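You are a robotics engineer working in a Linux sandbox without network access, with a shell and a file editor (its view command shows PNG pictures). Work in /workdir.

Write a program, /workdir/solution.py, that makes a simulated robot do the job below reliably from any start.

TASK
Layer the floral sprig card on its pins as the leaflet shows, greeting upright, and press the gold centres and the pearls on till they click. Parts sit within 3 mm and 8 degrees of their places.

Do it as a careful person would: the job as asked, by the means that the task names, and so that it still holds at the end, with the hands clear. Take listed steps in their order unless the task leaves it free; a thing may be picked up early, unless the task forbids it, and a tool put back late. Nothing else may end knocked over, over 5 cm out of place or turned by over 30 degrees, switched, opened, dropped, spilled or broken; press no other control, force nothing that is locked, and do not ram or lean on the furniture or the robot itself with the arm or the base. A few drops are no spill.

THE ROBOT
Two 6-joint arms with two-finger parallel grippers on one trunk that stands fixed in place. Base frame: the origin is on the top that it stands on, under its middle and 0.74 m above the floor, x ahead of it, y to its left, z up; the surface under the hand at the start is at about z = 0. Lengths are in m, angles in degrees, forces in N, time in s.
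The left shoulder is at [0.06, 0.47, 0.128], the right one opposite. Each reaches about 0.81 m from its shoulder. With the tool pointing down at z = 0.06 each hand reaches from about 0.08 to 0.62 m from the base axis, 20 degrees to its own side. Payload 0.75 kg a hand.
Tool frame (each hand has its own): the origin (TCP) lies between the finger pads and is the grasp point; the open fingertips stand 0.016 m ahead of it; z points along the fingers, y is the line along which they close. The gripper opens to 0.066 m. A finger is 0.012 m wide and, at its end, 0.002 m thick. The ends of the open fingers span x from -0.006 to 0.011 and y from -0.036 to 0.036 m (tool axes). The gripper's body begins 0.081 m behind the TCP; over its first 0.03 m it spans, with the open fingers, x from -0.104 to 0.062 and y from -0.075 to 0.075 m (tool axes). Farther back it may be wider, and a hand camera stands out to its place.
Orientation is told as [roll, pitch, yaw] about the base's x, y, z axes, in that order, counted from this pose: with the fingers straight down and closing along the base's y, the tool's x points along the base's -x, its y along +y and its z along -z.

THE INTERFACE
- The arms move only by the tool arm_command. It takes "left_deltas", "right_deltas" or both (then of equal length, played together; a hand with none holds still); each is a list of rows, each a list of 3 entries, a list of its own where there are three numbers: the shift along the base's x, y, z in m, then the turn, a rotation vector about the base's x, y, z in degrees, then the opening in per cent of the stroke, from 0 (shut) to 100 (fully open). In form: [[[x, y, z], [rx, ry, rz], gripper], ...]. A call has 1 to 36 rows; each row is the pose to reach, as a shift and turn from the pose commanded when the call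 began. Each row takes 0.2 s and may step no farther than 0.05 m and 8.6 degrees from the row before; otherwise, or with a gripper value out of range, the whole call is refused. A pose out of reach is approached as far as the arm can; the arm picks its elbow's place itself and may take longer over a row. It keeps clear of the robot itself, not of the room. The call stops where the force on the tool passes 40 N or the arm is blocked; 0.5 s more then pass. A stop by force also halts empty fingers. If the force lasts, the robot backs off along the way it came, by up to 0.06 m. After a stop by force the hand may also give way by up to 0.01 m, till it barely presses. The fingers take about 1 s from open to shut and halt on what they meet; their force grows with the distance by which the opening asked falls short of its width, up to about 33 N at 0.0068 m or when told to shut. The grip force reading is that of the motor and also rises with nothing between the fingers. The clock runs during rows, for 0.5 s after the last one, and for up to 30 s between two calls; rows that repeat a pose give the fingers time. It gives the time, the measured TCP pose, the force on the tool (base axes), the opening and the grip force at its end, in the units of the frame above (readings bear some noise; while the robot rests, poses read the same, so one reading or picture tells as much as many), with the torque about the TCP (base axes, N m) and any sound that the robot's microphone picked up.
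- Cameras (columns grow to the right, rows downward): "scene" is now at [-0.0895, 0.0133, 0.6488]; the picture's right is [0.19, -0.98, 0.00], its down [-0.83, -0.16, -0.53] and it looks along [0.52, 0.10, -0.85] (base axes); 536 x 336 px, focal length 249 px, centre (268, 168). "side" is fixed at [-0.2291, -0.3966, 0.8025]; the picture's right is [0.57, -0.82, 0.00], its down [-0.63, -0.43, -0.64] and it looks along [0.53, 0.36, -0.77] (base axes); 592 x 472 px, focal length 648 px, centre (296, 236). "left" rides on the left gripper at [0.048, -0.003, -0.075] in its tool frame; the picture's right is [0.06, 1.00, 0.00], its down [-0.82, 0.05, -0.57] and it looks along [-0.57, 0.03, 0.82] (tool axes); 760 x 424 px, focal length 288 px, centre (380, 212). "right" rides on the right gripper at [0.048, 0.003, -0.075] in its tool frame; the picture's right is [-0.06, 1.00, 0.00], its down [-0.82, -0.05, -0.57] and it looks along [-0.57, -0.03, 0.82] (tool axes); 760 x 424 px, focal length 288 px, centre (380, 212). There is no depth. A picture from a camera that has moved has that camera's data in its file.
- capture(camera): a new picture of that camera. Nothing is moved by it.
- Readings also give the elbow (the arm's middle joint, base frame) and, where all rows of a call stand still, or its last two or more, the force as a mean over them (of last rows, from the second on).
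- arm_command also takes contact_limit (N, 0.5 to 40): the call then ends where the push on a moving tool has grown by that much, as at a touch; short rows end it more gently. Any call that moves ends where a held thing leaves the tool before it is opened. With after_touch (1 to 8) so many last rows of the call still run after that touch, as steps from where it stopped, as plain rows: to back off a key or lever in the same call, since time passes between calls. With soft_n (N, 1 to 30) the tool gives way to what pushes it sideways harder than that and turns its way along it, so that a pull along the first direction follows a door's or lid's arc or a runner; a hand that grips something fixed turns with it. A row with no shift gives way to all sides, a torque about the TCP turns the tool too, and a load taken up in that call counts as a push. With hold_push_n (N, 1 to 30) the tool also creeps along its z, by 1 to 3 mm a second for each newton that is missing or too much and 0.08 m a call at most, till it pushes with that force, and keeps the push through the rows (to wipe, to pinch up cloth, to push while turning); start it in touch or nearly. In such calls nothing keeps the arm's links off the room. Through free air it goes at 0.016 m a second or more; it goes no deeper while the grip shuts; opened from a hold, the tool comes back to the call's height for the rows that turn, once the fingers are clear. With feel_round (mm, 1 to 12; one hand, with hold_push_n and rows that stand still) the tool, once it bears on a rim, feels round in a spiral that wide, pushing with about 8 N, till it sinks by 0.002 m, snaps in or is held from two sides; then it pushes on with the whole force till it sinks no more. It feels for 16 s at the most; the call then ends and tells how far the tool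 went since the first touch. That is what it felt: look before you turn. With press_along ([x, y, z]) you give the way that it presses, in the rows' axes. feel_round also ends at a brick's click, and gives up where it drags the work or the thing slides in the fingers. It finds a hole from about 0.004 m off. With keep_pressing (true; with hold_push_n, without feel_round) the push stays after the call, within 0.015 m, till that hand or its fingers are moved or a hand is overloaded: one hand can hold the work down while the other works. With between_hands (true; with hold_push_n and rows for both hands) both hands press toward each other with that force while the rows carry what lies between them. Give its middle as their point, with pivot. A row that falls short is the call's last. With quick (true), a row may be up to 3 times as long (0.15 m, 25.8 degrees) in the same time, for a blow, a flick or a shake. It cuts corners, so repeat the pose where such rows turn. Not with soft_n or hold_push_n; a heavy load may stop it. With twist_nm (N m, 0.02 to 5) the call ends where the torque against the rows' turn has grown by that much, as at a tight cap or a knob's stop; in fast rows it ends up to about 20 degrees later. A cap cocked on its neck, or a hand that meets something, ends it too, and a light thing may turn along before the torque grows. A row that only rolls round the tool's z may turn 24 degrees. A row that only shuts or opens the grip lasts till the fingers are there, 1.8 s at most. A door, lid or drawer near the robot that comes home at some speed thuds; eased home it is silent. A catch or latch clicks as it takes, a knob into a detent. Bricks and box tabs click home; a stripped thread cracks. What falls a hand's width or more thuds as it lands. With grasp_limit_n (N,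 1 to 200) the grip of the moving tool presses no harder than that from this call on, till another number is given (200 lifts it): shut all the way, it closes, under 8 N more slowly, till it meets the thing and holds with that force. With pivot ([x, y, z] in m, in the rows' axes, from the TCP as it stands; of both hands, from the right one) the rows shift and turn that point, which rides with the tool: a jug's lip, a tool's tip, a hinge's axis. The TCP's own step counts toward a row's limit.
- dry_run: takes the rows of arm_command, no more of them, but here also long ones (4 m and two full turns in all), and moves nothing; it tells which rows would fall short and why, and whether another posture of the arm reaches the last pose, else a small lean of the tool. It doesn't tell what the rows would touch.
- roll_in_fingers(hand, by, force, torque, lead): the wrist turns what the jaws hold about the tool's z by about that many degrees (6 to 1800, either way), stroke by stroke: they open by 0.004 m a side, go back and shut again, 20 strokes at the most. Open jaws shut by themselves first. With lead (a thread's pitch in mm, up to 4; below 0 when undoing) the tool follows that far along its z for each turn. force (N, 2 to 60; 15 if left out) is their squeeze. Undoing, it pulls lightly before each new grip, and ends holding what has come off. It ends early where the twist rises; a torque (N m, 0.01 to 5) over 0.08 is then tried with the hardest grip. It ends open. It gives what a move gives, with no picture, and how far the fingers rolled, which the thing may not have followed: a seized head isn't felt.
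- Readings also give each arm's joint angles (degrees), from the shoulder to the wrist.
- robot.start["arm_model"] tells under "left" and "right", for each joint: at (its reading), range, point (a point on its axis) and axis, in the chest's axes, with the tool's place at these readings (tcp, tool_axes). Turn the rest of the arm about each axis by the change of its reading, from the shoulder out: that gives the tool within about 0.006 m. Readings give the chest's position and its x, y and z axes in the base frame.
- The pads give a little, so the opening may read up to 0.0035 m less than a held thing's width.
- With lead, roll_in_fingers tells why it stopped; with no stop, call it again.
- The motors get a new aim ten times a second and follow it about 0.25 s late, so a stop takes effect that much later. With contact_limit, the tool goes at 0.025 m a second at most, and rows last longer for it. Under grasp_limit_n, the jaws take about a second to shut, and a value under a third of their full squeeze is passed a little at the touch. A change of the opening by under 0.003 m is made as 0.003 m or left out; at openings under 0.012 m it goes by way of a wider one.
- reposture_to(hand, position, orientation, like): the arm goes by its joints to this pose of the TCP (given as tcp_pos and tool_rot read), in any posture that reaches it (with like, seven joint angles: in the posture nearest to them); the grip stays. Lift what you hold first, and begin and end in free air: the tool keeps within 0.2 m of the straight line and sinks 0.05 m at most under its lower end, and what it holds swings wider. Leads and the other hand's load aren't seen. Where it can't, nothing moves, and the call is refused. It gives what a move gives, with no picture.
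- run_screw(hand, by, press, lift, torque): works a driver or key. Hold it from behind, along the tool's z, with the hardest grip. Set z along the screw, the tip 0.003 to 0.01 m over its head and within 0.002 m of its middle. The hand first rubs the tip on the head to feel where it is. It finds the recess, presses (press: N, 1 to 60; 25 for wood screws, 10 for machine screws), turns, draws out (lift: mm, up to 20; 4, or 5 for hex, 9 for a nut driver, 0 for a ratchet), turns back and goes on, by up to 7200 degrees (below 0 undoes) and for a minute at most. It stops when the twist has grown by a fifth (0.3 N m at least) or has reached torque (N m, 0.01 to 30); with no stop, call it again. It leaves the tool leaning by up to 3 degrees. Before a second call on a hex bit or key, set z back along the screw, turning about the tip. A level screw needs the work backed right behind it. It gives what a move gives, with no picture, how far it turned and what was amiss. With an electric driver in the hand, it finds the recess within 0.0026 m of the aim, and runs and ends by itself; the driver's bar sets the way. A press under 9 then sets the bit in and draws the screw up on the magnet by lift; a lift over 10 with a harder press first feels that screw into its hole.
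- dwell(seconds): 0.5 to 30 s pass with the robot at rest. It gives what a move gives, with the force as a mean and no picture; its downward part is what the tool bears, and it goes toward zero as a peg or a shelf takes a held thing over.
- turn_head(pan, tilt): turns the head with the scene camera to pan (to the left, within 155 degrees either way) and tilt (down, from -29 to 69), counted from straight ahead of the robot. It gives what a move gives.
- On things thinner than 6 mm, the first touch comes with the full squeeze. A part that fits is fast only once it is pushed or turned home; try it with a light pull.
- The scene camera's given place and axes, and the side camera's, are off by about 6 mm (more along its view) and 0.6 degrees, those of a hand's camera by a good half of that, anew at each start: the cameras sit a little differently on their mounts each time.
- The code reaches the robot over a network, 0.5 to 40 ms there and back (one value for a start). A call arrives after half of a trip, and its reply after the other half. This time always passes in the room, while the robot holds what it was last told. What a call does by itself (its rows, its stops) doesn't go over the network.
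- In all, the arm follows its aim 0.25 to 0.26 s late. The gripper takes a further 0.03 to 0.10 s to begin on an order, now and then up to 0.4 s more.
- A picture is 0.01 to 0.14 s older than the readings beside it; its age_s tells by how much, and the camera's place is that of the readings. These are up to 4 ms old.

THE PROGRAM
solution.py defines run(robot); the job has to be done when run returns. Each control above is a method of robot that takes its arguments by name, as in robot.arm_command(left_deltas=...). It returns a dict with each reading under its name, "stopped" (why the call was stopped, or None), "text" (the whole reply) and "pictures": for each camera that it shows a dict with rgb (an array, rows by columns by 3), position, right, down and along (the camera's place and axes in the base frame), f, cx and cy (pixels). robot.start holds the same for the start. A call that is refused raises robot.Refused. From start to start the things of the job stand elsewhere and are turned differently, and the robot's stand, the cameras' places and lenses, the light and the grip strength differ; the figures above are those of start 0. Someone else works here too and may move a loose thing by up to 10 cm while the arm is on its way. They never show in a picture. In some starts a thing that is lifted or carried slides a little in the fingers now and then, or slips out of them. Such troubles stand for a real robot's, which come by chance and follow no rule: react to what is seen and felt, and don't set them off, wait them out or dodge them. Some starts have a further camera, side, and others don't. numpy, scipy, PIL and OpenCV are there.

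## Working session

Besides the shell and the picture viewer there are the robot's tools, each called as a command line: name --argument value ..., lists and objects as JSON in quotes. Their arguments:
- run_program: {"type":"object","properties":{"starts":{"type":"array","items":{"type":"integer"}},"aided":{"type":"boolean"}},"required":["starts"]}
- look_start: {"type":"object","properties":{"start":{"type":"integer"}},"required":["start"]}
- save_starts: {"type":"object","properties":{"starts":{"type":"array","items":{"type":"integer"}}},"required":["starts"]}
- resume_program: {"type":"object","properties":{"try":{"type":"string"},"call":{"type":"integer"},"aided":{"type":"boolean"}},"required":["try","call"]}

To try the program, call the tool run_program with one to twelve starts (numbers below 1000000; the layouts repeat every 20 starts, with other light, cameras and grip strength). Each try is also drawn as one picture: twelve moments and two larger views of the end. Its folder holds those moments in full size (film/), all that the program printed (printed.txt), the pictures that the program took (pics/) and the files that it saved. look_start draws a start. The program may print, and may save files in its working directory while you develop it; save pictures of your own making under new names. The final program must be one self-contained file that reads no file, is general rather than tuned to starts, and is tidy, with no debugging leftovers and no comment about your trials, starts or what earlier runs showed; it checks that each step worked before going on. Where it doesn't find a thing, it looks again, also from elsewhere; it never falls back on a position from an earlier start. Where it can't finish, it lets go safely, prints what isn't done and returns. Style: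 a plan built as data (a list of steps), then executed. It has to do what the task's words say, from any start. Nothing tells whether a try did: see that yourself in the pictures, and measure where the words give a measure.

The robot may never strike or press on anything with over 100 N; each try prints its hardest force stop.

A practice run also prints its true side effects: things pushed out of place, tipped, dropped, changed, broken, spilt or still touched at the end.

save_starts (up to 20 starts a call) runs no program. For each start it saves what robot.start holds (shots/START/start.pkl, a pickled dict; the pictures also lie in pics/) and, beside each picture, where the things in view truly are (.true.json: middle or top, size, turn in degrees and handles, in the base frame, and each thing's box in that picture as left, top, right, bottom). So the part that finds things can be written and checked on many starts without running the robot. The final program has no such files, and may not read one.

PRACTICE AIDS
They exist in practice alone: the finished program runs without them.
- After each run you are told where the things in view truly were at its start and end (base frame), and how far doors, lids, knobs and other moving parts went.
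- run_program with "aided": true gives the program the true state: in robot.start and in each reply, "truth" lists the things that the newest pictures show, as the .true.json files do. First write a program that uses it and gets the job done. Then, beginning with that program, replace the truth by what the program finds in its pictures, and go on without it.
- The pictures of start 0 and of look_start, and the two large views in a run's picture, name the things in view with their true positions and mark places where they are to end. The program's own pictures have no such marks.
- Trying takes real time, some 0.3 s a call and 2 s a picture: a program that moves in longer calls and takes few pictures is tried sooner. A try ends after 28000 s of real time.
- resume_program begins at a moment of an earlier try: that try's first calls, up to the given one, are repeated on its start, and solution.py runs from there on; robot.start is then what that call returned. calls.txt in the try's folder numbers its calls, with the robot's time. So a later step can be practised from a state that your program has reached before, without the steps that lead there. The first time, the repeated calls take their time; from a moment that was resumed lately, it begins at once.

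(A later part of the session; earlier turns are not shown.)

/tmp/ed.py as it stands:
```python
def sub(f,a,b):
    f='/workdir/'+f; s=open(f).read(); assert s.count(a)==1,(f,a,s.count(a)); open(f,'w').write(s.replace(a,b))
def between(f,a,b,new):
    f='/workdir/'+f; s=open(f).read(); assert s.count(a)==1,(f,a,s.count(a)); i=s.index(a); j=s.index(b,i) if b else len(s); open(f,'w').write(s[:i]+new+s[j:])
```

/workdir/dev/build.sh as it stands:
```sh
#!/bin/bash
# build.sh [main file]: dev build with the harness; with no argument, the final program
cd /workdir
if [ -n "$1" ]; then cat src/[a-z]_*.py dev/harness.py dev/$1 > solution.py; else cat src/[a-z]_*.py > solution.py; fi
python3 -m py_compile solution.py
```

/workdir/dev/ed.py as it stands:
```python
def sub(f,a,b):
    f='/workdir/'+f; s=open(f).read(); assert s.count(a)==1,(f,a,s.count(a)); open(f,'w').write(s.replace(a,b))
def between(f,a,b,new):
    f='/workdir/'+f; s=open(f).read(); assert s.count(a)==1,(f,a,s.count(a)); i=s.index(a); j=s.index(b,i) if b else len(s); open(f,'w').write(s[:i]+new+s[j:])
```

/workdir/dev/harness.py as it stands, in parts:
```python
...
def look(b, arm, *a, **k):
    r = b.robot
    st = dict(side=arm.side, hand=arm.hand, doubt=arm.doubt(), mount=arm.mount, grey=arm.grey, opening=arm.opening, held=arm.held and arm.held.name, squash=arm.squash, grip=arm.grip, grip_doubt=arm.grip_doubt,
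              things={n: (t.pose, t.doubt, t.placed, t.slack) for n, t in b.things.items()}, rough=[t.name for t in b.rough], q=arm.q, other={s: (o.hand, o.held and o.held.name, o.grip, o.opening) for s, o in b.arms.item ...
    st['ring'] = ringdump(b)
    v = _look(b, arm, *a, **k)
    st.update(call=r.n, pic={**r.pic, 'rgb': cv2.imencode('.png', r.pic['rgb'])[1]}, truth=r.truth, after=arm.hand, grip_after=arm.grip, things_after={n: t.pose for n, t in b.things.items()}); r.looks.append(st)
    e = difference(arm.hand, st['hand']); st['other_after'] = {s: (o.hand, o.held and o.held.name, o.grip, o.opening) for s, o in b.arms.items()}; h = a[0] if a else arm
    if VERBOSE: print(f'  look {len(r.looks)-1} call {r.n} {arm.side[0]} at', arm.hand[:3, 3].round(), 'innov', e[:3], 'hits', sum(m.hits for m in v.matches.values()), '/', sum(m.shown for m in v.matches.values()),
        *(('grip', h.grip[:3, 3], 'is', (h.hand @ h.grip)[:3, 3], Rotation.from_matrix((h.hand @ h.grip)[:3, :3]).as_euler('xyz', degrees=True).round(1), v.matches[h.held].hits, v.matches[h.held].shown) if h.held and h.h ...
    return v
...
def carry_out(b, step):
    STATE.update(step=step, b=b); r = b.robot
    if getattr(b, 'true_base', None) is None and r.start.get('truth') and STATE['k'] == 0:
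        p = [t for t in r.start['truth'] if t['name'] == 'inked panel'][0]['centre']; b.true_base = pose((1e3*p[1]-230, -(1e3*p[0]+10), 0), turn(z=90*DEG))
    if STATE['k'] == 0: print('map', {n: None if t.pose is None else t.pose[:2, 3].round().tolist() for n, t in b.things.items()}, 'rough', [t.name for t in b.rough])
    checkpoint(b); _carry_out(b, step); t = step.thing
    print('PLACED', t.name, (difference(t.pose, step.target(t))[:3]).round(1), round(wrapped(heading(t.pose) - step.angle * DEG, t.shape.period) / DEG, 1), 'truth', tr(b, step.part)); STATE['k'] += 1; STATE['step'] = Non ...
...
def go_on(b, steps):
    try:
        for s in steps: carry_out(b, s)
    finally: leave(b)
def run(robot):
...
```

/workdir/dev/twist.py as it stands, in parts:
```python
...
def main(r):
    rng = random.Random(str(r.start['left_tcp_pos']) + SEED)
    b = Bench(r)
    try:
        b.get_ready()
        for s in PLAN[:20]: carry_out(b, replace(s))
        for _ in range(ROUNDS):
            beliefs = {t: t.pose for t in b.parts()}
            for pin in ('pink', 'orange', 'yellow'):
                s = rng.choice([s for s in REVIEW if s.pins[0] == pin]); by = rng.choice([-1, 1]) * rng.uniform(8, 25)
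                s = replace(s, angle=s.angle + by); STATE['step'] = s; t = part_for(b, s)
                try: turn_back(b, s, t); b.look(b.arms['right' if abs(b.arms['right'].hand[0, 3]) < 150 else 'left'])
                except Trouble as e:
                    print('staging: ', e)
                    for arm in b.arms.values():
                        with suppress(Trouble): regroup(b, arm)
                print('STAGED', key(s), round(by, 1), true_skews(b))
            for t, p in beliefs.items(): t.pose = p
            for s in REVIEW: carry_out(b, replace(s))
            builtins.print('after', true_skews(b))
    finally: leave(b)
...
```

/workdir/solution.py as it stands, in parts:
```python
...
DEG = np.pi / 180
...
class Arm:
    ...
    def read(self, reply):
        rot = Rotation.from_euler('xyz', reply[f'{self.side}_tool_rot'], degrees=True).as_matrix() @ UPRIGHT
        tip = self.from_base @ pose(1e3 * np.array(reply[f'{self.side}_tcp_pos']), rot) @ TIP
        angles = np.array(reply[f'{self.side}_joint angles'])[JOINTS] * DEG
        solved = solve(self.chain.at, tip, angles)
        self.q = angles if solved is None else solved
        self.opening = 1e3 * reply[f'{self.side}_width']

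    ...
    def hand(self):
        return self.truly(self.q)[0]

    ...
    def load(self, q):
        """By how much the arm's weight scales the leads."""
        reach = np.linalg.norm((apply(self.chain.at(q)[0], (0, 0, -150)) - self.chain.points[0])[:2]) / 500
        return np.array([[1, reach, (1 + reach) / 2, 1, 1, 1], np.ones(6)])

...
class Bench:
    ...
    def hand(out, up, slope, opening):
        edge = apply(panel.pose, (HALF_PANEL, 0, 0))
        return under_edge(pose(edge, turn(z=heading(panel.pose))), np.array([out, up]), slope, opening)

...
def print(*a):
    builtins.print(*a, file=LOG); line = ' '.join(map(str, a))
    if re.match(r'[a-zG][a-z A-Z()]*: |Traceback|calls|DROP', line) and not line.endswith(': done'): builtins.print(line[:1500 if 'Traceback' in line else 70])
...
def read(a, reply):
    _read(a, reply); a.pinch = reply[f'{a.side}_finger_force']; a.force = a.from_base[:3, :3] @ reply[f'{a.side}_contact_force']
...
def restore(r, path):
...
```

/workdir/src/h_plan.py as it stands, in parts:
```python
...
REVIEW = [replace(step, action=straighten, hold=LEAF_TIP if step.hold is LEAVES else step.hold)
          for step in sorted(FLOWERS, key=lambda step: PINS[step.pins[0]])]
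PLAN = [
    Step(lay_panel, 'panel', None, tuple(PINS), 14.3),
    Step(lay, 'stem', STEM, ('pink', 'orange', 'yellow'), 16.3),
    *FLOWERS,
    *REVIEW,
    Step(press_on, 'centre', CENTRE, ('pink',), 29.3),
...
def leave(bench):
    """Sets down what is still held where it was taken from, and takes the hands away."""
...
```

View /workdir/runs/066_start410/film.png

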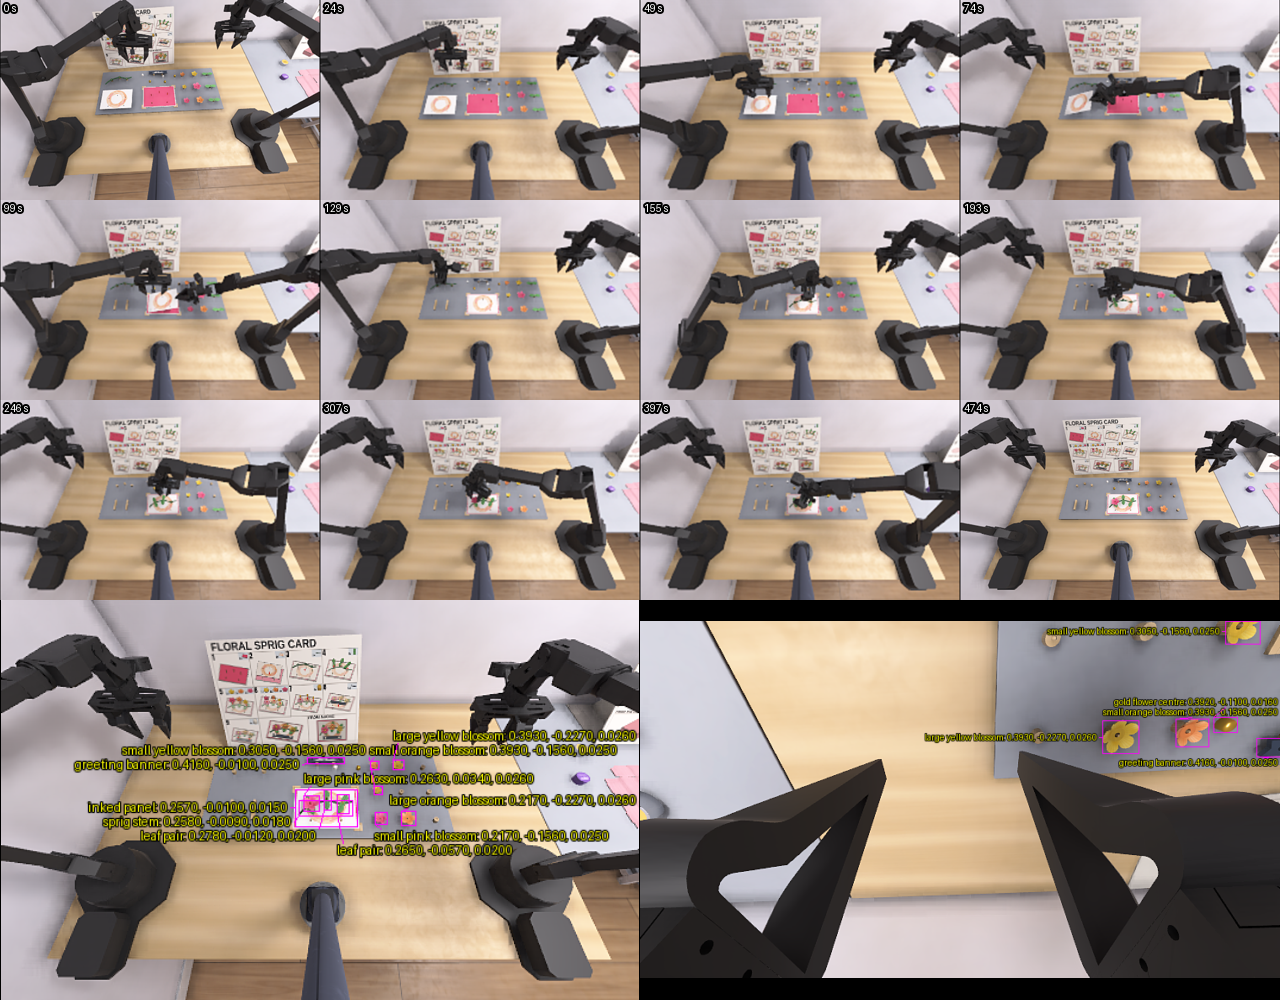

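```bash
cd /workdir; cat > /tmp/e9.py <<'E'
import os; os.chdir('/tmp')
exec(open('/workdir/solution.py').read())
for c in (271,272,273,279):
    b,d=restore(None,f'/workdir/runs/066_start410/ck_{c}.pkl'); a=b.arms['right']
    builtins.print(c,'q',a.q/DEG,'hand',a.hand[:3,3],a.hand[:3,2])
looks,moves=pickle.load(open('/workdir/runs/066_start410/data.pkl','rb'))
for m in moves[:22]: builtins.print(m[0],m[1],m[2],(m[5]/DEG).round(),m[8][:3,3].round(),m[9].round())
E
python3 /tmp/e9.py
```

```text
271 q [  69.85   14.51  120.75 -158.43    5.9   160.7 ] hand [-18.55  -8.22  53.71] [-0.73  0.31 -0.61]
272 q [  69.86   14.51  120.75 -160.21    5.84  162.47] hand [-18.98  -9.14  53.74] [-0.73  0.3  -0.61]
273 q [  69.86   14.51  120.75 -160.21    5.84  162.47] hand [-18.98  -9.14  53.74] [-0.73  0.3  -0.61]
279 q [ 68.98  17.31 105.2   -5.36  15.81   6.07] hand [-38.78   4.62  66.93] [-0.59  0.25 -0.77]
274 right 2 [  70.   12.  121. -159.    6.  161.] [-21.  -8.  78.] [-7.  2. -7.]
275 right 2 [  70.    9.  121. -160.    6.  162.] [-23.  -7. 104.] [-8.  2. -5.]
276 right 2 [  70.    6.  121. -157.    6.  160.] [-23.  -6. 128.] [-7.  2. -5.]
278 right 23 [ 69.  17. 105.  -5.  16.   6.] [-39.   4.  67.] [10. -4.  2.]
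280 right 26 [ 15. -12. 111.   1.  79.  13.] [379.  84. 169.] [ 1. -7. -4.]
283 left 16 [66. 20. 86.  1. 74.  8.] [-74. -14.  91.] [-13.  -5.  -2.]
285 left 7 [65. 34. 63.  1. 83.  7.] [-18.  22.  91.] [-17.  -9.  -4.]
287 left 17 [ 11.  -8. 107.   1.  81.  13.] [-419.  107.  169.] [ 1.  2. -5.]
288 right 28 [ 64.  20.  98.  21.  33. -53.] [-27.   0.  57.] [11. -4. -0.]
290 right 3 [ 64.  20.  98.  21.  34. -53.] [-27.   1.  57.] [ 2. -2. -2.]
291 right 5 [ 63.  23.  99.  25.  30. -58.] [-29.   2.  28.] [-1.  1.  4.]
293 right 5 [ 63.  24.  99.  25.  30. -58.] [-28.   1.  22.] [ 7. -4.  2.]
294 right 5 [ 63.  24.  99.  26.  30. -58.] [-29.   1.  23.] [-4.  1.  1.]
295 right 4 [ 63.  24.  99.  26.  29. -58.] [-29.   1.  23.] [ 0. -1. -0.]
297 right 4 [ 63.  24.  99.  26.  29. -58.] [-29.   1.  23.] [ 1. -1. -1.]
298 right 2 [ 63.  24.  99.  26.  29. -59.] [-29.   1.  26.] [-6.  3. -6.]
299 right 2 [ 63.  23.  99.  25.  30. -58.] [-27.   2.  29.] [-6.  4. -5.]
300 right 2 [ 63.  23.  99.  25.  30. -58.] [-28.   1.  32.] [-6.  2. -7.]
301 right 2 [ 63.  23.  99.  25.  30. -58.] [-29.   1.  36.] [-7.  3. -6.]
302 right 2 [ 63.  22.  99.  25.  31. -57.] [-27.  -0.  38.] [-4.  1. -8.]
303 right 2 [ 63.  22.  99.  24.  31. -56.] [-27.   2.  41.] [-6.  4. -4.]
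304 right 3 [ 63.  20.  98.  22.  34. -54.] [-27.   2.  61.] [-1.  1. -8.]
```

```bash
cd /workdir; python3 - <<'E'
exec(open('/tmp/ed.py').read())
T='dev/twist.py'
sub(T,"for s in PLAN[:20]: carry_out","for s in PLAN[:11]: carry_out")
sub(T,"s = rng.choice([s for s in REVIEW if s.pins[0] == pin]);","s = rng.choices([s for s in REVIEW if s.pins[0] == pin], (4, 1, 1))[0];")
sub(T,"    finally: leave(b)","        for s in PLAN[20:]: carry_out(b, replace(s))\n    finally: leave(b)")
sub(T,"rng.uniform(8, 25)","rng.uniform(10, 25)")
# keep the saved data small
H='dev/harness.py'
sub(H,"cv2.imencode('.png', r.pic['rgb'])[1]","cv2.imencode('.jpg', r.pic['rgb'], [cv2.IMWRITE_JPEG_QUALITY, 97, cv2.IMWRITE_JPEG_SAMPLING_FACTOR, cv2.IMWRITE_JPEG_SAMPLING_FACTOR_444])[1]") if False else None
E
dev/build.sh twist.py; python3 dev/lint.py
```

```text
undefined self in top
unused globals {'LEAF_TIP'}
unused attrs set()
unknown attrs set()
lines 2086 long []
```

run_program --starts '[410,409,406,412,413,414,415,416,417,418,419,411]' --aided true

```text
start 410: the program ran to its end; ended at 1120 s after 852 calls; force stops 0; side effects: none; picture: runs/067_start410/film.png
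truly, at the start (base frame, m): inked panel middle [0.248, 0.22, 0.024], turned -90.0 degrees; sprig stem middle [0.375, 0.223, 0.023], turned -90.0 degrees; leaf pair middle [0.393, -0.305, 0.022], turned -90.0 degrees; large pink blossom middle [0.305, -0.227, 0.026], turned -90.0 degrees; small pink blossom middle [0.217, -0.156, 0.025], turned -90.0 degrees; leaf pair middle [0.305, -0.305, 0.022], turned -90.0 degrees; large orange blossom middle [0.217, -0.227, 0.026], turned -90.0 degrees; small orange blossom middle [0.393, -0.156, 0.025], turned -90.0 degrees; leaf pair middle [0.217, -0.305, 0.022], turned -90.0 degrees; large yellow blossom middle [0.393, -0.227, 0.026], turned -90.0 degrees; small yellow blossom middle [0.305, -0.156, 0.025], turned -90.0 degrees; greeting banner middle [0.416, -0.01, 0.025], turned -90.0 degrees; gold flower centre middle [0.392, -0.11, 0.016], turned 36.0 degrees; gold flower centre middle [0.36, 0.04, 0.016], turned -90.0 degrees; gold flower centre middle [0.353, -0.048, 0.016], turned 127.0 degrees; white pearl middle [0.411, 0.084, 0.015], turned 68.0 degrees
truly, at the end (base frame, m): inked panel middle [0.257, -0.009, 0.015], turned -90.0 degrees; sprig stem middle [0.258, -0.009, 0.018], turned -90.0 degrees; leaf pair middle [0.262, 0.033, 0.02], turned -159.0 degrees; large pink blossom middle [0.263, 0.035, 0.026], turned 55.0 degrees; small pink blossom middle [0.263, 0.034, 0.029], turned 18.0 degrees; leaf pair middle [0.278, -0.012, 0.02], turned 170.0 degrees; large orange blossom middle [0.278, -0.013, 0.026], turned -74.0 degrees; small orange blossom middle [0.278, -0.013, 0.029], turned -111.0 degrees; leaf pair middle [0.265, -0.056, 0.02], turned 158.0 degrees; large yellow blossom middle [0.266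, -0.057, 0.026], turned -51.0 degrees; small yellow blossom middle [0.265, -0.055, 0.029], turned 62.0 degrees; greeting banner middle [0.215, -0.011, 0.019], turned -90.0 degrees; gold flower centre middle [0.262, 0.033, 0.036], turned 78.0 degrees; gold flower centre middle [0.278, -0.012, 0.036], turned -141.0 degrees; gold flower centre middle [0.265, -0.056, 0.036], turned 132.0 degrees; white pearl middle [0.215, 0.031, 0.027], turned 50.0 degrees
review of leaves (pink pin): the fingers missed it, or tipped it
review of leaves (yellow pin): the right arm was stopped: stopped in r
after {'lep': 3.0, 'leo': -2.0, 'ley': 3.4, 'lap': 0.0, 'lao': -2.0, 'lay': 3.0, 'smp': 0.0, 'smo': -3.0, 'smy': 5.0}
calls 852 pics 192 real 2451 cpu 57

start 409: the program ran to its end; ended at 1247 s after 973 calls; force stops 0; side effects: none; picture: runs/067_start409/film.png
truly, at the start (base frame, m): inked panel middle [0.148, 0.22, 0.024], turned -90.0 degrees; sprig stem middle [0.275, 0.223, 0.023], turned -90.0 degrees; leaf pair middle [0.293, -0.305, 0.022], turned -90.0 degrees; large pink blossom middle [0.205, -0.227, 0.026], turned -90.0 degrees; small pink blossom middle [0.117, -0.156, 0.025], turned -90.0 degrees; leaf pair middle [0.205, -0.305, 0.022], turned -90.0 degrees; large orange blossom middle [0.117, -0.227, 0.026], turned -90.0 degrees; small orange blossom middle [0.293, -0.156, 0.025], turned -90.0 degrees; leaf pair middle [0.117, -0.305, 0.022], turned -90.0 degrees; large yellow blossom middle [0.293, -0.227, 0.026], turned -90.0 degrees; small yellow blossom middle [0.205, -0.156, 0.025], turned -90.0 degrees; greeting banner middle [0.316, -0.01, 0.025], turned -90.0 degrees; gold flower centre middle [0.318, -0.093, 0.016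], turned 10.0 degrees; gold flower centre middle [0.26, 0.04, 0.016], turned -90.0 degrees; gold flower centre middle [0.326, 0.094, 0.016], turned -4.0 degrees; white pearl middle [0.26, -0.06, 0.015], turned -90.0 degrees
truly, at the end (base frame, m): inked panel middle [0.158, -0.01, 0.015], turned -90.0 degrees; sprig stem middle [0.158, -0.009, 0.018], turned -90.0 degrees; leaf pair middle [0.162, 0.033, 0.02], turned -162.0 degrees; large pink blossom middle [0.162, 0.032, 0.026], turned -89.0 degrees; small pink blossom middle [0.163, 0.032, 0.029], turned -57.0 degrees; leaf pair middle [0.178, -0.012, 0.02], turned 173.0 degrees; large orange blossom middle [0.179, -0.014, 0.026], turned -72.0 degrees; small orange blossom middle [0.177, -0.013, 0.029], turned 180.0 degrees; leaf pair middle [0.166, -0.056, 0.02], turned -26.0 degrees; large yellow blossom middle [0.166, -0.057, 0.026], turned -53.0 degrees; small yellow blossom middle [0.165, -0.055, 0.029], turned 60.0 degrees; greeting banner middle [0.115, -0.011, 0.019], turned -90.0 degrees; gold flower centre middle [0.178, -0.012, 0.036], turned 15.0 degrees; gold flower centre middle [0.165, -0.056, 0.036], turned -107.0 degrees; gold flower centre middle [0.162, 0.033, 0.036], turned -19.0 degrees; white pearl middle [0.115, -0.051, 0.027], turned -149.0 degrees
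small pink (pink pin): it missed its pins
small orange (orange pin): it has slid in the fingers
small orange (orange pin): it has to be taken anew
review of leaves (orange pin): the left arm was stopped: stopped in ro
after {'lep': 0.0, 'leo': 1.0, 'ley': -0.6, 'lap': 1.0, 'lao': 0.0, 'lay': 1.0, 'smp': -3.0, 'smo': 0.0, 'smy': 5.0}
pearl (left pin): it is not where it was
calls 973 pics 217 real 2480 cpu 75

start 406: the program ran to its end; ended at 1077 s after 842 calls; force stops 0; side effects: none; picture: runs/067_start406/film.png
truly, at the start (base frame, m): inked panel middle [0.198, 0.22, 0.024], turned -90.0 degrees; sprig stem middle [0.325, 0.223, 0.023], turned -90.0 degrees; leaf pair middle [0.343, -0.305, 0.022], turned -90.0 degrees; large pink blossom middle [0.255, -0.227, 0.026], turned -90.0 degrees; small pink blossom middle [0.167, -0.156, 0.025], turned -90.0 degrees; leaf pair middle [0.255, -0.305, 0.022], turned -90.0 degrees; large orange blossom middle [0.167, -0.227, 0.026], turned -90.0 degrees; small orange blossom middle [0.343, -0.156, 0.025], turned -90.0 degrees; leaf pair middle [0.167, -0.305, 0.022], turned -90.0 degrees; large yellow blossom middle [0.343, -0.227, 0.026], turned -90.0 degrees; small yellow blossom middle [0.255, -0.156, 0.025], turned -90.0 degrees; greeting banner middle [0.366, -0.01, 0.025], turned -90.0 degrees; gold flower centre middle [0.31, 0.09, 0.016], turned -90.0 degrees; gold flower centre middle [0.351, -0.101, 0.016], turned 83.0 degrees; gold flower centre middle [0.385, 0.18, 0.016], turned -133.0 degrees; white pearl middle [0.366, 0.06, 0.015], turned 29.0 degrees
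truly, at the end (base frame, m): inked panel middle [0.207, -0.01, 0.015], turned -89.0 degrees; sprig stem middle [0.208, -0.01, 0.018], turned -89.0 degrees; leaf pair middle [0.213, 0.032, 0.02], turned -162.0 degrees; large pink blossom middle [0.212, 0.031, 0.026], turned -87.0 degrees; small pink blossom middle [0.211, 0.031, 0.029], turned -123.0 degrees; leaf pair middle [0.228, -0.012, 0.02], turned 175.0 degrees; large orange blossom middle [0.229, -0.013, 0.026], turned -68.0 degrees; small orange blossom middle [0.228, -0.013, 0.029], turned -104.0 degrees; leaf pair middle [0.215, -0.056, 0.02], turned -26.0 degrees; large yellow blossom middle [0.216, -0.057, 0.026], turned -50.0 degrees; small yellow blossom middle [0.215, -0.057, 0.029], turned -85.0 degrees; greeting banner middle [0.165, -0.011, 0.019], turned -90.0 degrees; gold flower centre middle [0.215, -0.057, 0.036], turned -127.0 degrees; gold flower centre middle [0.228, -0.013, 0.036], turned 66.0 degrees; gold flower centre middle [0.212, 0.032, 0.036], turned -86.0 degrees; white pearl middle [0.165, -0.052, 0.027], turned 129.0 degrees
staging:  the right arm was stopped: stopped in row 2 (right hand): th
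review of leaves (pink pin): the fingers missed it, or tipped it
after {'lep': 0.0, 'leo': 3.0, 'ley': -0.6, 'lap': 3.0, 'lao': 4.0, 'lay': 4.0, 'smp': 3.0, 'smo': 4.0, 'smy': 5.0}
calls 842 pics 190 real 2201 cpu 52

start 412: the program ran to its end; ended at 1043 s after 817 calls; force stops 0; side effects: none; picture: runs/067_start412/film.png
truly, at the start (base frame, m): inked panel middle [0.198, 0.22, 0.024], turned -90.0 degrees; sprig stem middle [0.325, 0.223, 0.023], turned -90.0 degrees; leaf pair middle [0.343, -0.305, 0.022], turned -90.0 degrees; large pink blossom middle [0.255, -0.227, 0.026], turned -90.0 degrees; small pink blossom middle [0.167, -0.156, 0.025], turned -90.0 degrees; leaf pair middle [0.255, -0.305, 0.022], turned -90.0 degrees; large orange blossom middle [0.167, -0.227, 0.026], turned -90.0 degrees; small orange blossom middle [0.343, -0.156, 0.025], turned -90.0 degrees; leaf pair middle [0.167, -0.305, 0.022], turned -90.0 degrees; large yellow blossom middle [0.343, -0.227, 0.026], turned -90.0 degrees; small yellow blossom middle [0.255, -0.156, 0.025], turned -90.0 degrees; greeting banner middle [0.366, -0.01, 0.025], turned -90.0 degrees; gold flower centre middle [0.374, 0.195, 0.016], turned -47.0 degrees; gold flower centre middle [0.379, 0.091, 0.016], turned 177.0 degrees; gold flower centre middle [0.31, -0.01, 0.016], turned -90.0 degrees; white pearl middle [0.386, -0.22, 0.015], turned 177.0 degrees
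truly, at the end (base frame, m): inked panel middle [0.208, -0.01, 0.015], turned -90.0 degrees; sprig stem middle [0.209, -0.01, 0.018], turned -90.0 degrees; leaf pair middle [0.213, 0.033, 0.02], turned -164.0 degrees; large pink blossom middle [0.211, 0.032, 0.026], turned -155.0 degrees; small pink blossom middle [0.212, 0.032, 0.029], turned -122.0 degrees; leaf pair middle [0.229, -0.013, 0.02], turned 170.0 degrees; large orange blossom middle [0.229, -0.014, 0.026], turned -74.0 degrees; small orange blossom middle [0.229, -0.013, 0.029], turned -38.0 degrees; leaf pair middle [0.216, -0.057, 0.02], turned -24.0 degrees; large yellow blossom middle [0.216, -0.057, 0.026], turned -58.0 degrees; small yellow blossom middle [0.216, -0.057, 0.029], turned -95.0 degrees; greeting banner middle [0.165, -0.011, 0.019], turned -90.0 degrees; gold flower centre middle [0.229, -0.013, 0.036], turned -28.0 degrees; gold flower centre middle [0.213, 0.032, 0.036], turned 166.0 degrees; gold flower centre middle [0.216, -0.057, 0.036], turned -114.0 degrees; white pearl middle [0.166, -0.052, 0.027], turned -168.0 degrees
small orange (orange pin): it missed its pins
staging:  the left arm was stopped: stopped in row 2 (left hand): the 
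staging:  the fingers missed it, or tipped it
review of leaves (pink pin): the left arm was stopped: stopped in row 
review of leaves (yellow pin): the right arm was stopped: stopped in r
after {'lep': -2.0, 'leo': -2.0, 'ley': 1.4, 'lap': 7.0, 'lao': -2.0, 'lay': -4.0, 'smp': 4.0, 'smo': -2.0, 'smy': -5.0}
calls 817 pics 189 real 1963 cpu 54

start 413: the program ran to its end; ended at 1071 s after 866 calls; force stops 0; side effects: none; picture: runs/067_start413/film.png
truly, at the start (base frame, m): inked panel middle [0.198, 0.22, 0.024], turned -90.0 degrees; sprig stem middle [0.325, 0.223, 0.023], turned -90.0 degrees; leaf pair middle [0.343, -0.305, 0.022], turned -90.0 degrees; large pink blossom middle [0.255, -0.227, 0.026], turned -90.0 degrees; small pink blossom middle [0.167, -0.156, 0.025], turned -90.0 degrees; leaf pair middle [0.255, -0.305, 0.022], turned -90.0 degrees; large orange blossom middle [0.167, -0.227, 0.026], turned -90.0 degrees; small orange blossom middle [0.343, -0.156, 0.025], turned -90.0 degrees; leaf pair middle [0.167, -0.305, 0.022], turned -90.0 degrees; large yellow blossom middle [0.343, -0.227, 0.026], turned -90.0 degrees; small yellow blossom middle [0.255, -0.156, 0.025], turned -90.0 degrees; greeting banner middle [0.366, -0.01, 0.025], turned -90.0 degrees; gold flower centre middle [0.31, 0.09, 0.016], turned -90.0 degrees; gold flower centre middle [0.367, -0.088, 0.016], turned 81.0 degrees; gold flower centre middle [0.31, -0.01, 0.016], turned -90.0 degrees; white pearl middle [0.386, -0.18, 0.015], turned 102.0 degrees
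truly, at the end (base frame, m): inked panel middle [0.207, -0.01, 0.015], turned -90.0 degrees; sprig stem middle [0.208, -0.009, 0.018], turned -90.0 degrees; leaf pair middle [0.212, 0.033, 0.02], turned -160.0 degrees; large pink blossom middle [0.213, 0.031, 0.026], turned -88.0 degrees; small pink blossom middle [0.213, 0.032, 0.029], turned -52.0 degrees; leaf pair middle [0.228, -0.012, 0.02], turned 171.0 degrees; large orange blossom middle [0.228, -0.013, 0.026], turned -72.0 degrees; small orange blossom middle [0.227, -0.012, 0.029], turned 180.0 degrees; leaf pair middle [0.215, -0.056, 0.02], turned -28.0 degrees; large yellow blossom middle [0.216, -0.057, 0.026], turned -55.0 degrees; small yellow blossom middle [0.215, -0.057, 0.029], turned -90.0 degrees; greeting banner middle [0.165, -0.011, 0.019], turned -90.0 degrees; gold flower centre middle [0.215, -0.056, 0.036], turned -124.0 degrees; gold flower centre middle [0.212, 0.033, 0.036], turned 76.0 degrees; gold flower centre middle [0.228, -0.012, 0.036], turned -127.0 degrees; white pearl middle [0.165, 0.031, 0.027], turned -55.0 degrees
small yellow (yellow pin): it missed its pins
after {'lep': 2.0, 'leo': -1.0, 'ley': -2.6, 'lap': 2.0, 'lao': 0.0, 'lay': -1.0, 'smp': 2.0, 'smo': 0.0, 'smy': 0.0}
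centre (yellow pin): it missed its pins
calls 866 pics 200 real 2030 cpu 57

start 414: the program ran to its end; ended at 1054 s after 838 calls; force stops 0; side effects: none; picture: runs/067_start414/film.png
truly, at the start (base frame, m): inked panel middle [0.198, 0.22, 0.024], turned -90.0 degrees; sprig stem middle [0.325, 0.223, 0.023], turned -90.0 degrees; leaf pair middle [0.343, -0.305, 0.022], turned -90.0 degrees; large pink blossom middle [0.255, -0.227, 0.026], turned -90.0 degrees; small pink blossom middle [0.167, -0.156, 0.025], turned -90.0 degrees; leaf pair middle [0.255, -0.305, 0.022], turned -90.0 degrees; large orange blossom middle [0.167, -0.227, 0.026], turned -90.0 degrees; small orange blossom middle [0.343, -0.156, 0.025], turned -90.0 degrees; leaf pair middle [0.167, -0.305, 0.022], turned -90.0 degrees; large yellow blossom middle [0.343, -0.227, 0.026], turned -90.0 degrees; small yellow blossom middle [0.255, -0.156, 0.025], turned -90.0 degrees; greeting banner middle [0.366, -0.01, 0.025], turned -90.0 degrees; gold flower centre middle [0.373, 0.109, 0.016], turned 24.0 degrees; gold flower centre middle [0.31, 0.04, 0.016], turned -90.0 degrees; gold flower centre middle [0.386, -0.205, 0.016], turned -161.0 degrees; white pearl middle [0.379, -0.102, 0.015], turned 106.0 degrees
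truly, at the end (base frame, m): inked panel middle [0.207, -0.011, 0.015], turned -91.0 degrees; sprig stem middle [0.208, -0.01, 0.018], turned -90.0 degrees; leaf pair middle [0.212, 0.032, 0.02], turned -161.0 degrees; large pink blossom middle [0.213, 0.031, 0.026], turned -89.0 degrees; small pink blossom middle [0.212, 0.032, 0.029], turned -52.0 degrees; leaf pair middle [0.229, -0.013, 0.02], turned 168.0 degrees; large orange blossom middle [0.228, -0.014, 0.026], turned -71.0 degrees; small orange blossom middle [0.228, -0.014, 0.029], turned -109.0 degrees; leaf pair middle [0.215, -0.057, 0.02], turned -25.0 degrees; large yellow blossom middle [0.216, -0.057, 0.026], turned -53.0 degrees; small yellow blossom middle [0.215, -0.057, 0.029], turned -87.0 degrees; greeting banner middle [0.165, -0.011, 0.019], turned -90.0 degrees; gold flower centre middle [0.228, -0.013, 0.036], turned -31.0 degrees; gold flower centre middle [0.215, -0.057, 0.036], turned -30.0 degrees; gold flower centre middle [0.212, 0.033, 0.036], turned -124.0 degrees; white pearl middle [0.165, 0.031, 0.027], turned 90.0 degrees
after {'lep': 1.0, 'leo': -4.0, 'ley': 0.4, 'lap': 1.0, 'lao': 1.0, 'lay': 1.0, 'smp': 2.0, 'smo': -1.0, 'smy': 3.0}
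centre (pink pin): it is not where it was
calls 838 pics 193 real 2092 cpu 62

start 415: the program ran to its end; ended at 1040 s after 822 calls; force stops 0; side effects: none; picture: runs/067_start415/film.png
truly, at the start (base frame, m): inked panel middle [0.248, 0.27, 0.024], turned -90.0 degrees; sprig stem middle [0.375, 0.273, 0.023], turned -90.0 degrees; leaf pair middle [0.393, -0.255, 0.022], turned -90.0 degrees; large pink blossom middle [0.305, -0.177, 0.026], turned -90.0 degrees; small pink blossom middle [0.217, -0.106, 0.025], turned -90.0 degrees; leaf pair middle [0.305, -0.255, 0.022], turned -90.0 degrees; large orange blossom middle [0.217, -0.177, 0.026], turned -90.0 degrees; small orange blossom middle [0.393, -0.106, 0.025], turned -90.0 degrees; leaf pair middle [0.217, -0.255, 0.022], turned -90.0 degrees; large yellow blossom middle [0.393, -0.177, 0.026], turned -90.0 degrees; small yellow blossom middle [0.305, -0.106, 0.025], turned -90.0 degrees; greeting banner middle [0.416, 0.04, 0.025], turned -90.0 degrees; gold flower centre middle [0.434, 0.134, 0.016], turned -90.0 degrees; gold flower centre middle [0.36, 0.09, 0.016], turned -90.0 degrees; gold flower centre middle [0.36, 0.04, 0.016], turned -90.0 degrees; white pearl middle [0.437, -0.01, 0.015], turned -139.0 degrees
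truly, at the end (base frame, m): inked panel middle [0.257, 0.039, 0.015], turned -90.0 degrees; sprig stem middle [0.258, 0.04, 0.018], turned -90.0 degrees; leaf pair middle [0.262, 0.083, 0.02], turned 19.0 degrees; large pink blossom middle [0.263, 0.082, 0.026], turned -88.0 degrees; small pink blossom middle [0.263, 0.082, 0.029], turned -54.0 degrees; leaf pair middle [0.278, 0.038, 0.02], turned -15.0 degrees; large orange blossom middle [0.278, 0.037, 0.026], turned -148.0 degrees; small orange blossom middle [0.278, 0.037, 0.029], turned -114.0 degrees; leaf pair middle [0.266, -0.006, 0.02], turned -23.0 degrees; large yellow blossom middle [0.266, -0.007, 0.026], turned -53.0 degrees; small yellow blossom middle [0.266, -0.007, 0.029], turned -88.0 degrees; greeting banner middle [0.215, 0.04, 0.019], turned -90.0 degrees; gold flower centre middle [0.262, 0.083, 0.036], turned -48.0 degrees; gold flower centre middle [0.278, 0.038, 0.036], turned -89.0 degrees; gold flower centre middle [0.265, -0.006, 0.036], turned -127.0 degrees; white pearl middle [0.215, 0.081, 0.027], turned -75.0 degrees
large yellow (yellow pin): it missed its pins
staging:  the left arm was stopped: stopped in row 2 (left hand): the 
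staging:  the left arm was stopped: stopped in row 2 (left hand): the 
staging:  the fingers missed it, or tipped it
after {'lep': 1.0, 'leo': -7.0, 'ley': 2.4, 'lap': 2.0, 'lao': -4.0, 'lay': 1.0, 'smp': 0.0, 'smo': -6.0, 'smy': 2.0}
pearl (left pin): it missed its pins
calls 822 pics 185 real 1869 cpu 56

start 416: the program ran to its end; ended at 1350 s after 1039 calls; force stops 0; side effects: none; picture: runs/067_start416/film.png
truly, at the start (base frame, m): inked panel middle [0.198, 0.22, 0.024], turned -90.0 degrees; sprig stem middle [0.325, 0.223, 0.023], turned -90.0 degrees; leaf pair middle [0.343, -0.305, 0.022], turned -90.0 degrees; large pink blossom middle [0.255, -0.227, 0.026], turned -90.0 degrees; small pink blossom middle [0.167, -0.156, 0.025], turned -90.0 degrees; leaf pair middle [0.255, -0.305, 0.022], turned -90.0 degrees; large orange blossom middle [0.167, -0.227, 0.026], turned -90.0 degrees; small orange blossom middle [0.343, -0.156, 0.025], turned -90.0 degrees; leaf pair middle [0.167, -0.305, 0.022], turned -90.0 degrees; large yellow blossom middle [0.343, -0.227, 0.026], turned -90.0 degrees; small yellow blossom middle [0.255, -0.156, 0.025], turned -90.0 degrees; greeting banner middle [0.366, -0.01, 0.025], turned -90.0 degrees; gold flower centre middle [0.31, 0.09, 0.016], turned -90.0 degrees; gold flower centre middle [0.366, -0.097, 0.016], turned -68.0 degrees; gold flower centre middle [0.33, -0.065, 0.016], turned 107.0 degrees; white pearl middle [0.362, 0.055, 0.015], turned 96.0 degrees
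truly, at the end (base frame, m): inked panel middle [0.208, -0.01, 0.015], turned -89.0 degrees; sprig stem middle [0.208, -0.009, 0.018], turned -90.0 degrees; leaf pair middle [0.212, 0.032, 0.02], turned -158.0 degrees; large pink blossom middle [0.213, 0.032, 0.026], turned -89.0 degrees; small pink blossom middle [0.212, 0.032, 0.029], turned -124.0 degrees; leaf pair middle [0.229, -0.012, 0.02], turned 171.0 degrees; large orange blossom middle [0.229, -0.013, 0.026], turned -74.0 degrees; small orange blossom middle [0.229, -0.013, 0.029], turned -42.0 degrees; leaf pair middle [0.216, -0.056, 0.02], turned 156.0 degrees; large yellow blossom middle [0.216, -0.057, 0.026], turned -58.0 degrees; small yellow blossom middle [0.215, -0.057, 0.029], turned -91.0 degrees; greeting banner middle [0.165, -0.011, 0.019], turned -90.0 degrees; gold flower centre middle [0.216, -0.056, 0.036], turned -129.0 degrees; gold flower centre middle [0.212, 0.033, 0.036], turned -45.0 degrees; gold flower centre middle [0.228, -0.012, 0.036], turned -154.0 degrees; white pearl middle [0.166, -0.051, 0.027], turned -1.0 degrees
large orange (orange pin): it missed its pins
staging:  the left arm was stopped: stopped in row 2 (left hand): the 
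staging:  the right arm was stopped: stopped in row 2 (right hand): th
staging:  the fingers missed it, or tipped it
review of leaves (pink pin): the left arm was stopped: stopped in row 
after {'lep': 4.0, 'leo': -1.0, 'ley': 1.4, 'lap': 1.0, 'lao': -2.0, 'lay': -4.0, 'smp': 2.0, 'smo': -6.0, 'smy': -1.0}
pearl (right pin): the left arm was stopped: out of reach
pearl (right pin): the left arm was stopped: out of reach
pearl (right pin): the left arm was stopped: out of reach
pearl (right pin): it has to be taken anew
pearl (right pin): it is not where it was
pearl (right pin): it missed its pins
pearl (right pin): it missed its pins
pearl (right pin): it missed its pins
pearl (right pin): it has to be taken anew
calls 1039 pics 234 real 2550 cpu 99

start 417: the program ran to its end; ended at 1194 s after 913 calls; force stops 0; side effects: none; picture: runs/067_start417/film.png
truly, at the start (base frame, m): inked panel middle [0.198, 0.22, 0.024], turned -90.0 degrees; sprig stem middle [0.325, 0.223, 0.023], turned -90.0 degrees; leaf pair middle [0.343, -0.305, 0.022], turned -90.0 degrees; large pink blossom middle [0.255, -0.227, 0.026], turned -90.0 degrees; small pink blossom middle [0.167, -0.156, 0.025], turned -90.0 degrees; leaf pair middle [0.255, -0.305, 0.022], turned -90.0 degrees; large orange blossom middle [0.167, -0.227, 0.026], turned -90.0 degrees; small orange blossom middle [0.343, -0.156, 0.025], turned -90.0 degrees; leaf pair middle [0.167, -0.305, 0.022], turned -90.0 degrees; large yellow blossom middle [0.343, -0.227, 0.026], turned -90.0 degrees; small yellow blossom middle [0.255, -0.156, 0.025], turned -90.0 degrees; greeting banner middle [0.366, -0.01, 0.025], turned -90.0 degrees; gold flower centre middle [0.31, 0.09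, 0.016], turned -90.0 degrees; gold flower centre middle [0.38, -0.086, 0.016], turned -4.0 degrees; gold flower centre middle [0.384, 0.116, 0.016], turned 64.0 degrees; white pearl middle [0.364, 0.061, 0.015], turned -107.0 degrees
truly, at the end (base frame, m): inked panel middle [0.206, -0.011, 0.015], turned -90.0 degrees; sprig stem middle [0.208, -0.01, 0.018], turned -90.0 degrees; leaf pair middle [0.212, 0.032, 0.02], turned -160.0 degrees; large pink blossom middle [0.212, 0.031, 0.026], turned -89.0 degrees; small pink blossom middle [0.213, 0.032, 0.029], turned -53.0 degrees; leaf pair middle [0.227, -0.012, 0.02], turned 172.0 degrees; large orange blossom middle [0.229, -0.014, 0.026], turned -74.0 degrees; small orange blossom middle [0.228, -0.013, 0.029], turned -110.0 degrees; leaf pair middle [0.215, -0.057, 0.02], turned 149.0 degrees; large yellow blossom middle [0.215, -0.057, 0.026], turned -57.0 degrees; small yellow blossom middle [0.214, -0.056, 0.029], turned -163.0 degrees; greeting banner middle [0.165, -0.011, 0.019], turned -90.0 degrees; gold flower centre middle [0.215, -0.056, 0.036], turned -127.0 degrees; gold flower centre middle [0.228, -0.012, 0.036], turned -38.0 degrees; gold flower centre middle [0.212, 0.033, 0.036], turned 68.0 degrees; white pearl middle [0.165, -0.051, 0.027], turned -85.0 degrees
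staging:  the left arm was stopped: stopped in row 2 (left hand): the 
staging:  the fingers missed it, or tipped it
staging:  the right arm was stopped: stopped in row 2 (right hand): th
after {'lep': 2.0, 'leo': 0.0, 'ley': -5.6, 'lap': 1.0, 'lao': -2.0, 'lay': -3.0, 'smp': 1.0, 'smo': -2.0, 'smy': -1.0}
centre (pink pin): it missed its pins
pearl (left pin): something is in the way
pearl (left pin): it missed its pins
pearl (left pin): it has to be taken anew
calls 913 pics 199 real 2202 cpu 62

start 418: the program ran to its end; ended at 1070 s after 846 calls; force stops 0; side effects: none; picture: runs/067_start418/film.png
truly, at the start (base frame, m): inked panel middle [0.198, 0.22, 0.024], turned -90.0 degrees; sprig stem middle [0.325, 0.223, 0.023], turned -90.0 degrees; leaf pair middle [0.343, -0.305, 0.022], turned -90.0 degrees; large pink blossom middle [0.255, -0.227, 0.026], turned -90.0 degrees; small pink blossom middle [0.167, -0.156, 0.025], turned -90.0 degrees; leaf pair middle [0.255, -0.305, 0.022], turned -90.0 degrees; large orange blossom middle [0.167, -0.227, 0.026], turned -90.0 degrees; small orange blossom middle [0.343, -0.156, 0.025], turned -90.0 degrees; leaf pair middle [0.167, -0.305, 0.022], turned -90.0 degrees; large yellow blossom middle [0.343, -0.227, 0.026], turned -90.0 degrees; small yellow blossom middle [0.255, -0.156, 0.025], turned -90.0 degrees; greeting banner middle [0.366, -0.01, 0.025], turned -90.0 degrees; gold flower centre middle [0.378, 0.2, 0.016], turned -23.0 degrees; gold flower centre middle [0.355, -0.116, 0.016], turned -9.0 degrees; gold flower centre middle [0.387, -0.091, 0.016], turned -51.0 degrees; white pearl middle [0.374, 0.096, 0.015], turned -157.0 degrees
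truly, at the end (base frame, m): inked panel middle [0.207, -0.009, 0.015], turned -90.0 degrees; sprig stem middle [0.208, -0.009, 0.018], turned -90.0 degrees; leaf pair middle [0.213, 0.033, 0.02], turned -167.0 degrees; large pink blossom middle [0.212, 0.032, 0.026], turned -90.0 degrees; small pink blossom middle [0.212, 0.033, 0.029], turned -129.0 degrees; leaf pair middle [0.228, -0.012, 0.02], turned 172.0 degrees; large orange blossom middle [0.229, -0.013, 0.026], turned -72.0 degrees; small orange blossom middle [0.228, -0.013, 0.029], turned -109.0 degrees; leaf pair middle [0.216, -0.057, 0.02], turned -27.0 degrees; large yellow blossom middle [0.216, -0.057, 0.026], turned -51.0 degrees; small yellow blossom middle [0.216, -0.057, 0.029], turned -89.0 degrees; greeting banner middle [0.165, -0.011, 0.019], turned -90.0 degrees; gold flower centre middle [0.228, -0.012, 0.036], turned 1.0 degrees; gold flower centre middle [0.215, -0.056, 0.036], turned -146.0 degrees; gold flower centre middle [0.212, 0.033, 0.036], turned -131.0 degrees; white pearl middle [0.165, 0.031, 0.027], turned -153.0 degrees
review of leaves (yellow pin): the right arm was stopped: stopped in r
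after {'lep': -4.0, 'leo': 0.0, 'ley': -1.6, 'lap': 0.0, 'lao': 0.0, 'lay': 3.0, 'smp': -2.0, 'smo': -1.0, 'smy': 1.0}
calls 846 pics 190 real 2142 cpu 53

start 419: the program ran to its end; ended at 1036 s after 847 calls; force stops 0; side effects: none; picture: runs/067_start419/film.png
truly, at the start (base frame, m): inked panel middle [0.198, 0.22, 0.024], turned -90.0 degrees; sprig stem middle [0.325, 0.223, 0.023], turned -90.0 degrees; leaf pair middle [0.343, -0.305, 0.022], turned -90.0 degrees; large pink blossom middle [0.255, -0.227, 0.026], turned -90.0 degrees; small pink blossom middle [0.167, -0.156, 0.025], turned -90.0 degrees; leaf pair middle [0.255, -0.305, 0.022], turned -90.0 degrees; large orange blossom middle [0.167, -0.227, 0.026], turned -90.0 degrees; small orange blossom middle [0.343, -0.156, 0.025], turned -90.0 degrees; leaf pair middle [0.167, -0.305, 0.022], turned -90.0 degrees; large yellow blossom middle [0.343, -0.227, 0.026], turned -90.0 degrees; small yellow blossom middle [0.255, -0.156, 0.025], turned -90.0 degrees; greeting banner middle [0.366, -0.01, 0.025], turned -90.0 degrees; gold flower centre middle [0.375, 0.177, 0.016], turned 104.0 degrees; gold flower centre middle [0.382, 0.068, 0.016], turned 81.0 degrees; gold flower centre middle [0.334, -0.092, 0.016], turned 108.0 degrees; white pearl middle [0.384, -0.163, 0.015], turned 177.0 degrees
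truly, at the end (base frame, m): inked panel middle [0.207, -0.011, 0.015], turned -91.0 degrees; sprig stem middle [0.208, -0.01, 0.018], turned -90.0 degrees; leaf pair middle [0.212, 0.032, 0.02], turned -158.0 degrees; large pink blossom middle [0.213, 0.032, 0.026], turned -88.0 degrees; small pink blossom middle [0.213, 0.032, 0.029], turned -55.0 degrees; leaf pair middle [0.228, -0.013, 0.02], turned 175.0 degrees; large orange blossom middle [0.229, -0.014, 0.026], turned -71.0 degrees; small orange blossom middle [0.228, -0.014, 0.029], turned -108.0 degrees; leaf pair middle [0.215, -0.057, 0.02], turned -27.0 degrees; large yellow blossom middle [0.216, -0.058, 0.026], turned -53.0 degrees; small yellow blossom middle [0.215, -0.058, 0.029], turned -90.0 degrees; greeting banner middle [0.165, -0.011, 0.019], turned -90.0 degrees; gold flower centre middle [0.228, -0.012, 0.036], turned 48.0 degrees; gold flower centre middle [0.212, 0.032, 0.036], turned 43.0 degrees; gold flower centre middle [0.215, -0.057, 0.036], turned 141.0 degrees; white pearl middle [0.165, 0.03, 0.027], turned 95.0 degrees
after {'lep': 4.0, 'leo': 3.0, 'ley': -1.6, 'lap': 2.0, 'lao': 1.0, 'lay': 1.0, 'smp': -1.0, 'smo': -1.0, 'smy': 0.0}
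calls 847 pics 193 real 2100 cpu 57

start 411: the program ran to its end; ended at 1046 s after 832 calls; force stops 0; side effects: none; picture: runs/067_start411/film.png
truly, at the start (base frame, m): inked panel middle [0.198, 0.22, 0.024], turned -90.0 degrees; sprig stem middle [0.325, 0.223, 0.023], turned -90.0 degrees; leaf pair middle [0.343, -0.305, 0.022], turned -90.0 degrees; large pink blossom middle [0.255, -0.227, 0.026], turned -90.0 degrees; small pink blossom middle [0.167, -0.156, 0.025], turned -90.0 degrees; leaf pair middle [0.255, -0.305, 0.022], turned -90.0 degrees; large orange blossom middle [0.167, -0.227, 0.026], turned -90.0 degrees; small orange blossom middle [0.343, -0.156, 0.025], turned -90.0 degrees; leaf pair middle [0.167, -0.305, 0.022], turned -90.0 degrees; large yellow blossom middle [0.343, -0.227, 0.026], turned -90.0 degrees; small yellow blossom middle [0.255, -0.156, 0.025], turned -90.0 degrees; greeting banner middle [0.366, -0.01, 0.025], turned -90.0 degrees; gold flower centre middle [0.375, -0.115, 0.016], turned -25.0 degrees; gold flower centre middle [0.382, 0.123, 0.016], turned 42.0 degrees; gold flower centre middle [0.31, -0.01, 0.016], turned -90.0 degrees; white pearl middle [0.371, 0.055, 0.015], turned 69.0 degrees
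truly, at the end (base frame, m): inked panel middle [0.208, -0.011, 0.015], turned -91.0 degrees; sprig stem middle [0.209, -0.01, 0.018], turned -90.0 degrees; leaf pair middle [0.212, 0.033, 0.02], turned -162.0 degrees; large pink blossom middle [0.213, 0.032, 0.026], turned -89.0 degrees; small pink blossom middle [0.212, 0.032, 0.029], turned -125.0 degrees; leaf pair middle [0.229, -0.013, 0.02], turned 167.0 degrees; large orange blossom middle [0.229, -0.013, 0.026], turned -72.0 degrees; small orange blossom middle [0.228, -0.013, 0.029], turned -108.0 degrees; leaf pair middle [0.215, -0.056, 0.02], turned -26.0 degrees; large yellow blossom middle [0.216, -0.057, 0.026], turned -55.0 degrees; small yellow blossom middle [0.215, -0.057, 0.029], turned -94.0 degrees; greeting banner middle [0.166, -0.011, 0.019], turned -90.0 degrees; gold flower centre middle [0.229, -0.012, 0.036], turned -44.0 degrees; gold flower centre middle [0.213, 0.033, 0.036], turned 44.0 degrees; gold flower centre middle [0.216, -0.056, 0.036], turned -35.0 degrees; white pearl middle [0.166, 0.031, 0.027], turned -28.0 degrees
staging:  the right arm was stopped: stopped in row 2 (right hand): th
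after {'lep': 0.0, 'leo': -5.0, 'ley': -0.6, 'lap': 1.0, 'lao': 0.0, 'lay': -1.0, 'smp': 1.0, 'smo': 0.0, 'smy': -4.0}
pearl (left pin): it missed its pins
calls 832 pics 191 real 2195 cpu 51
```

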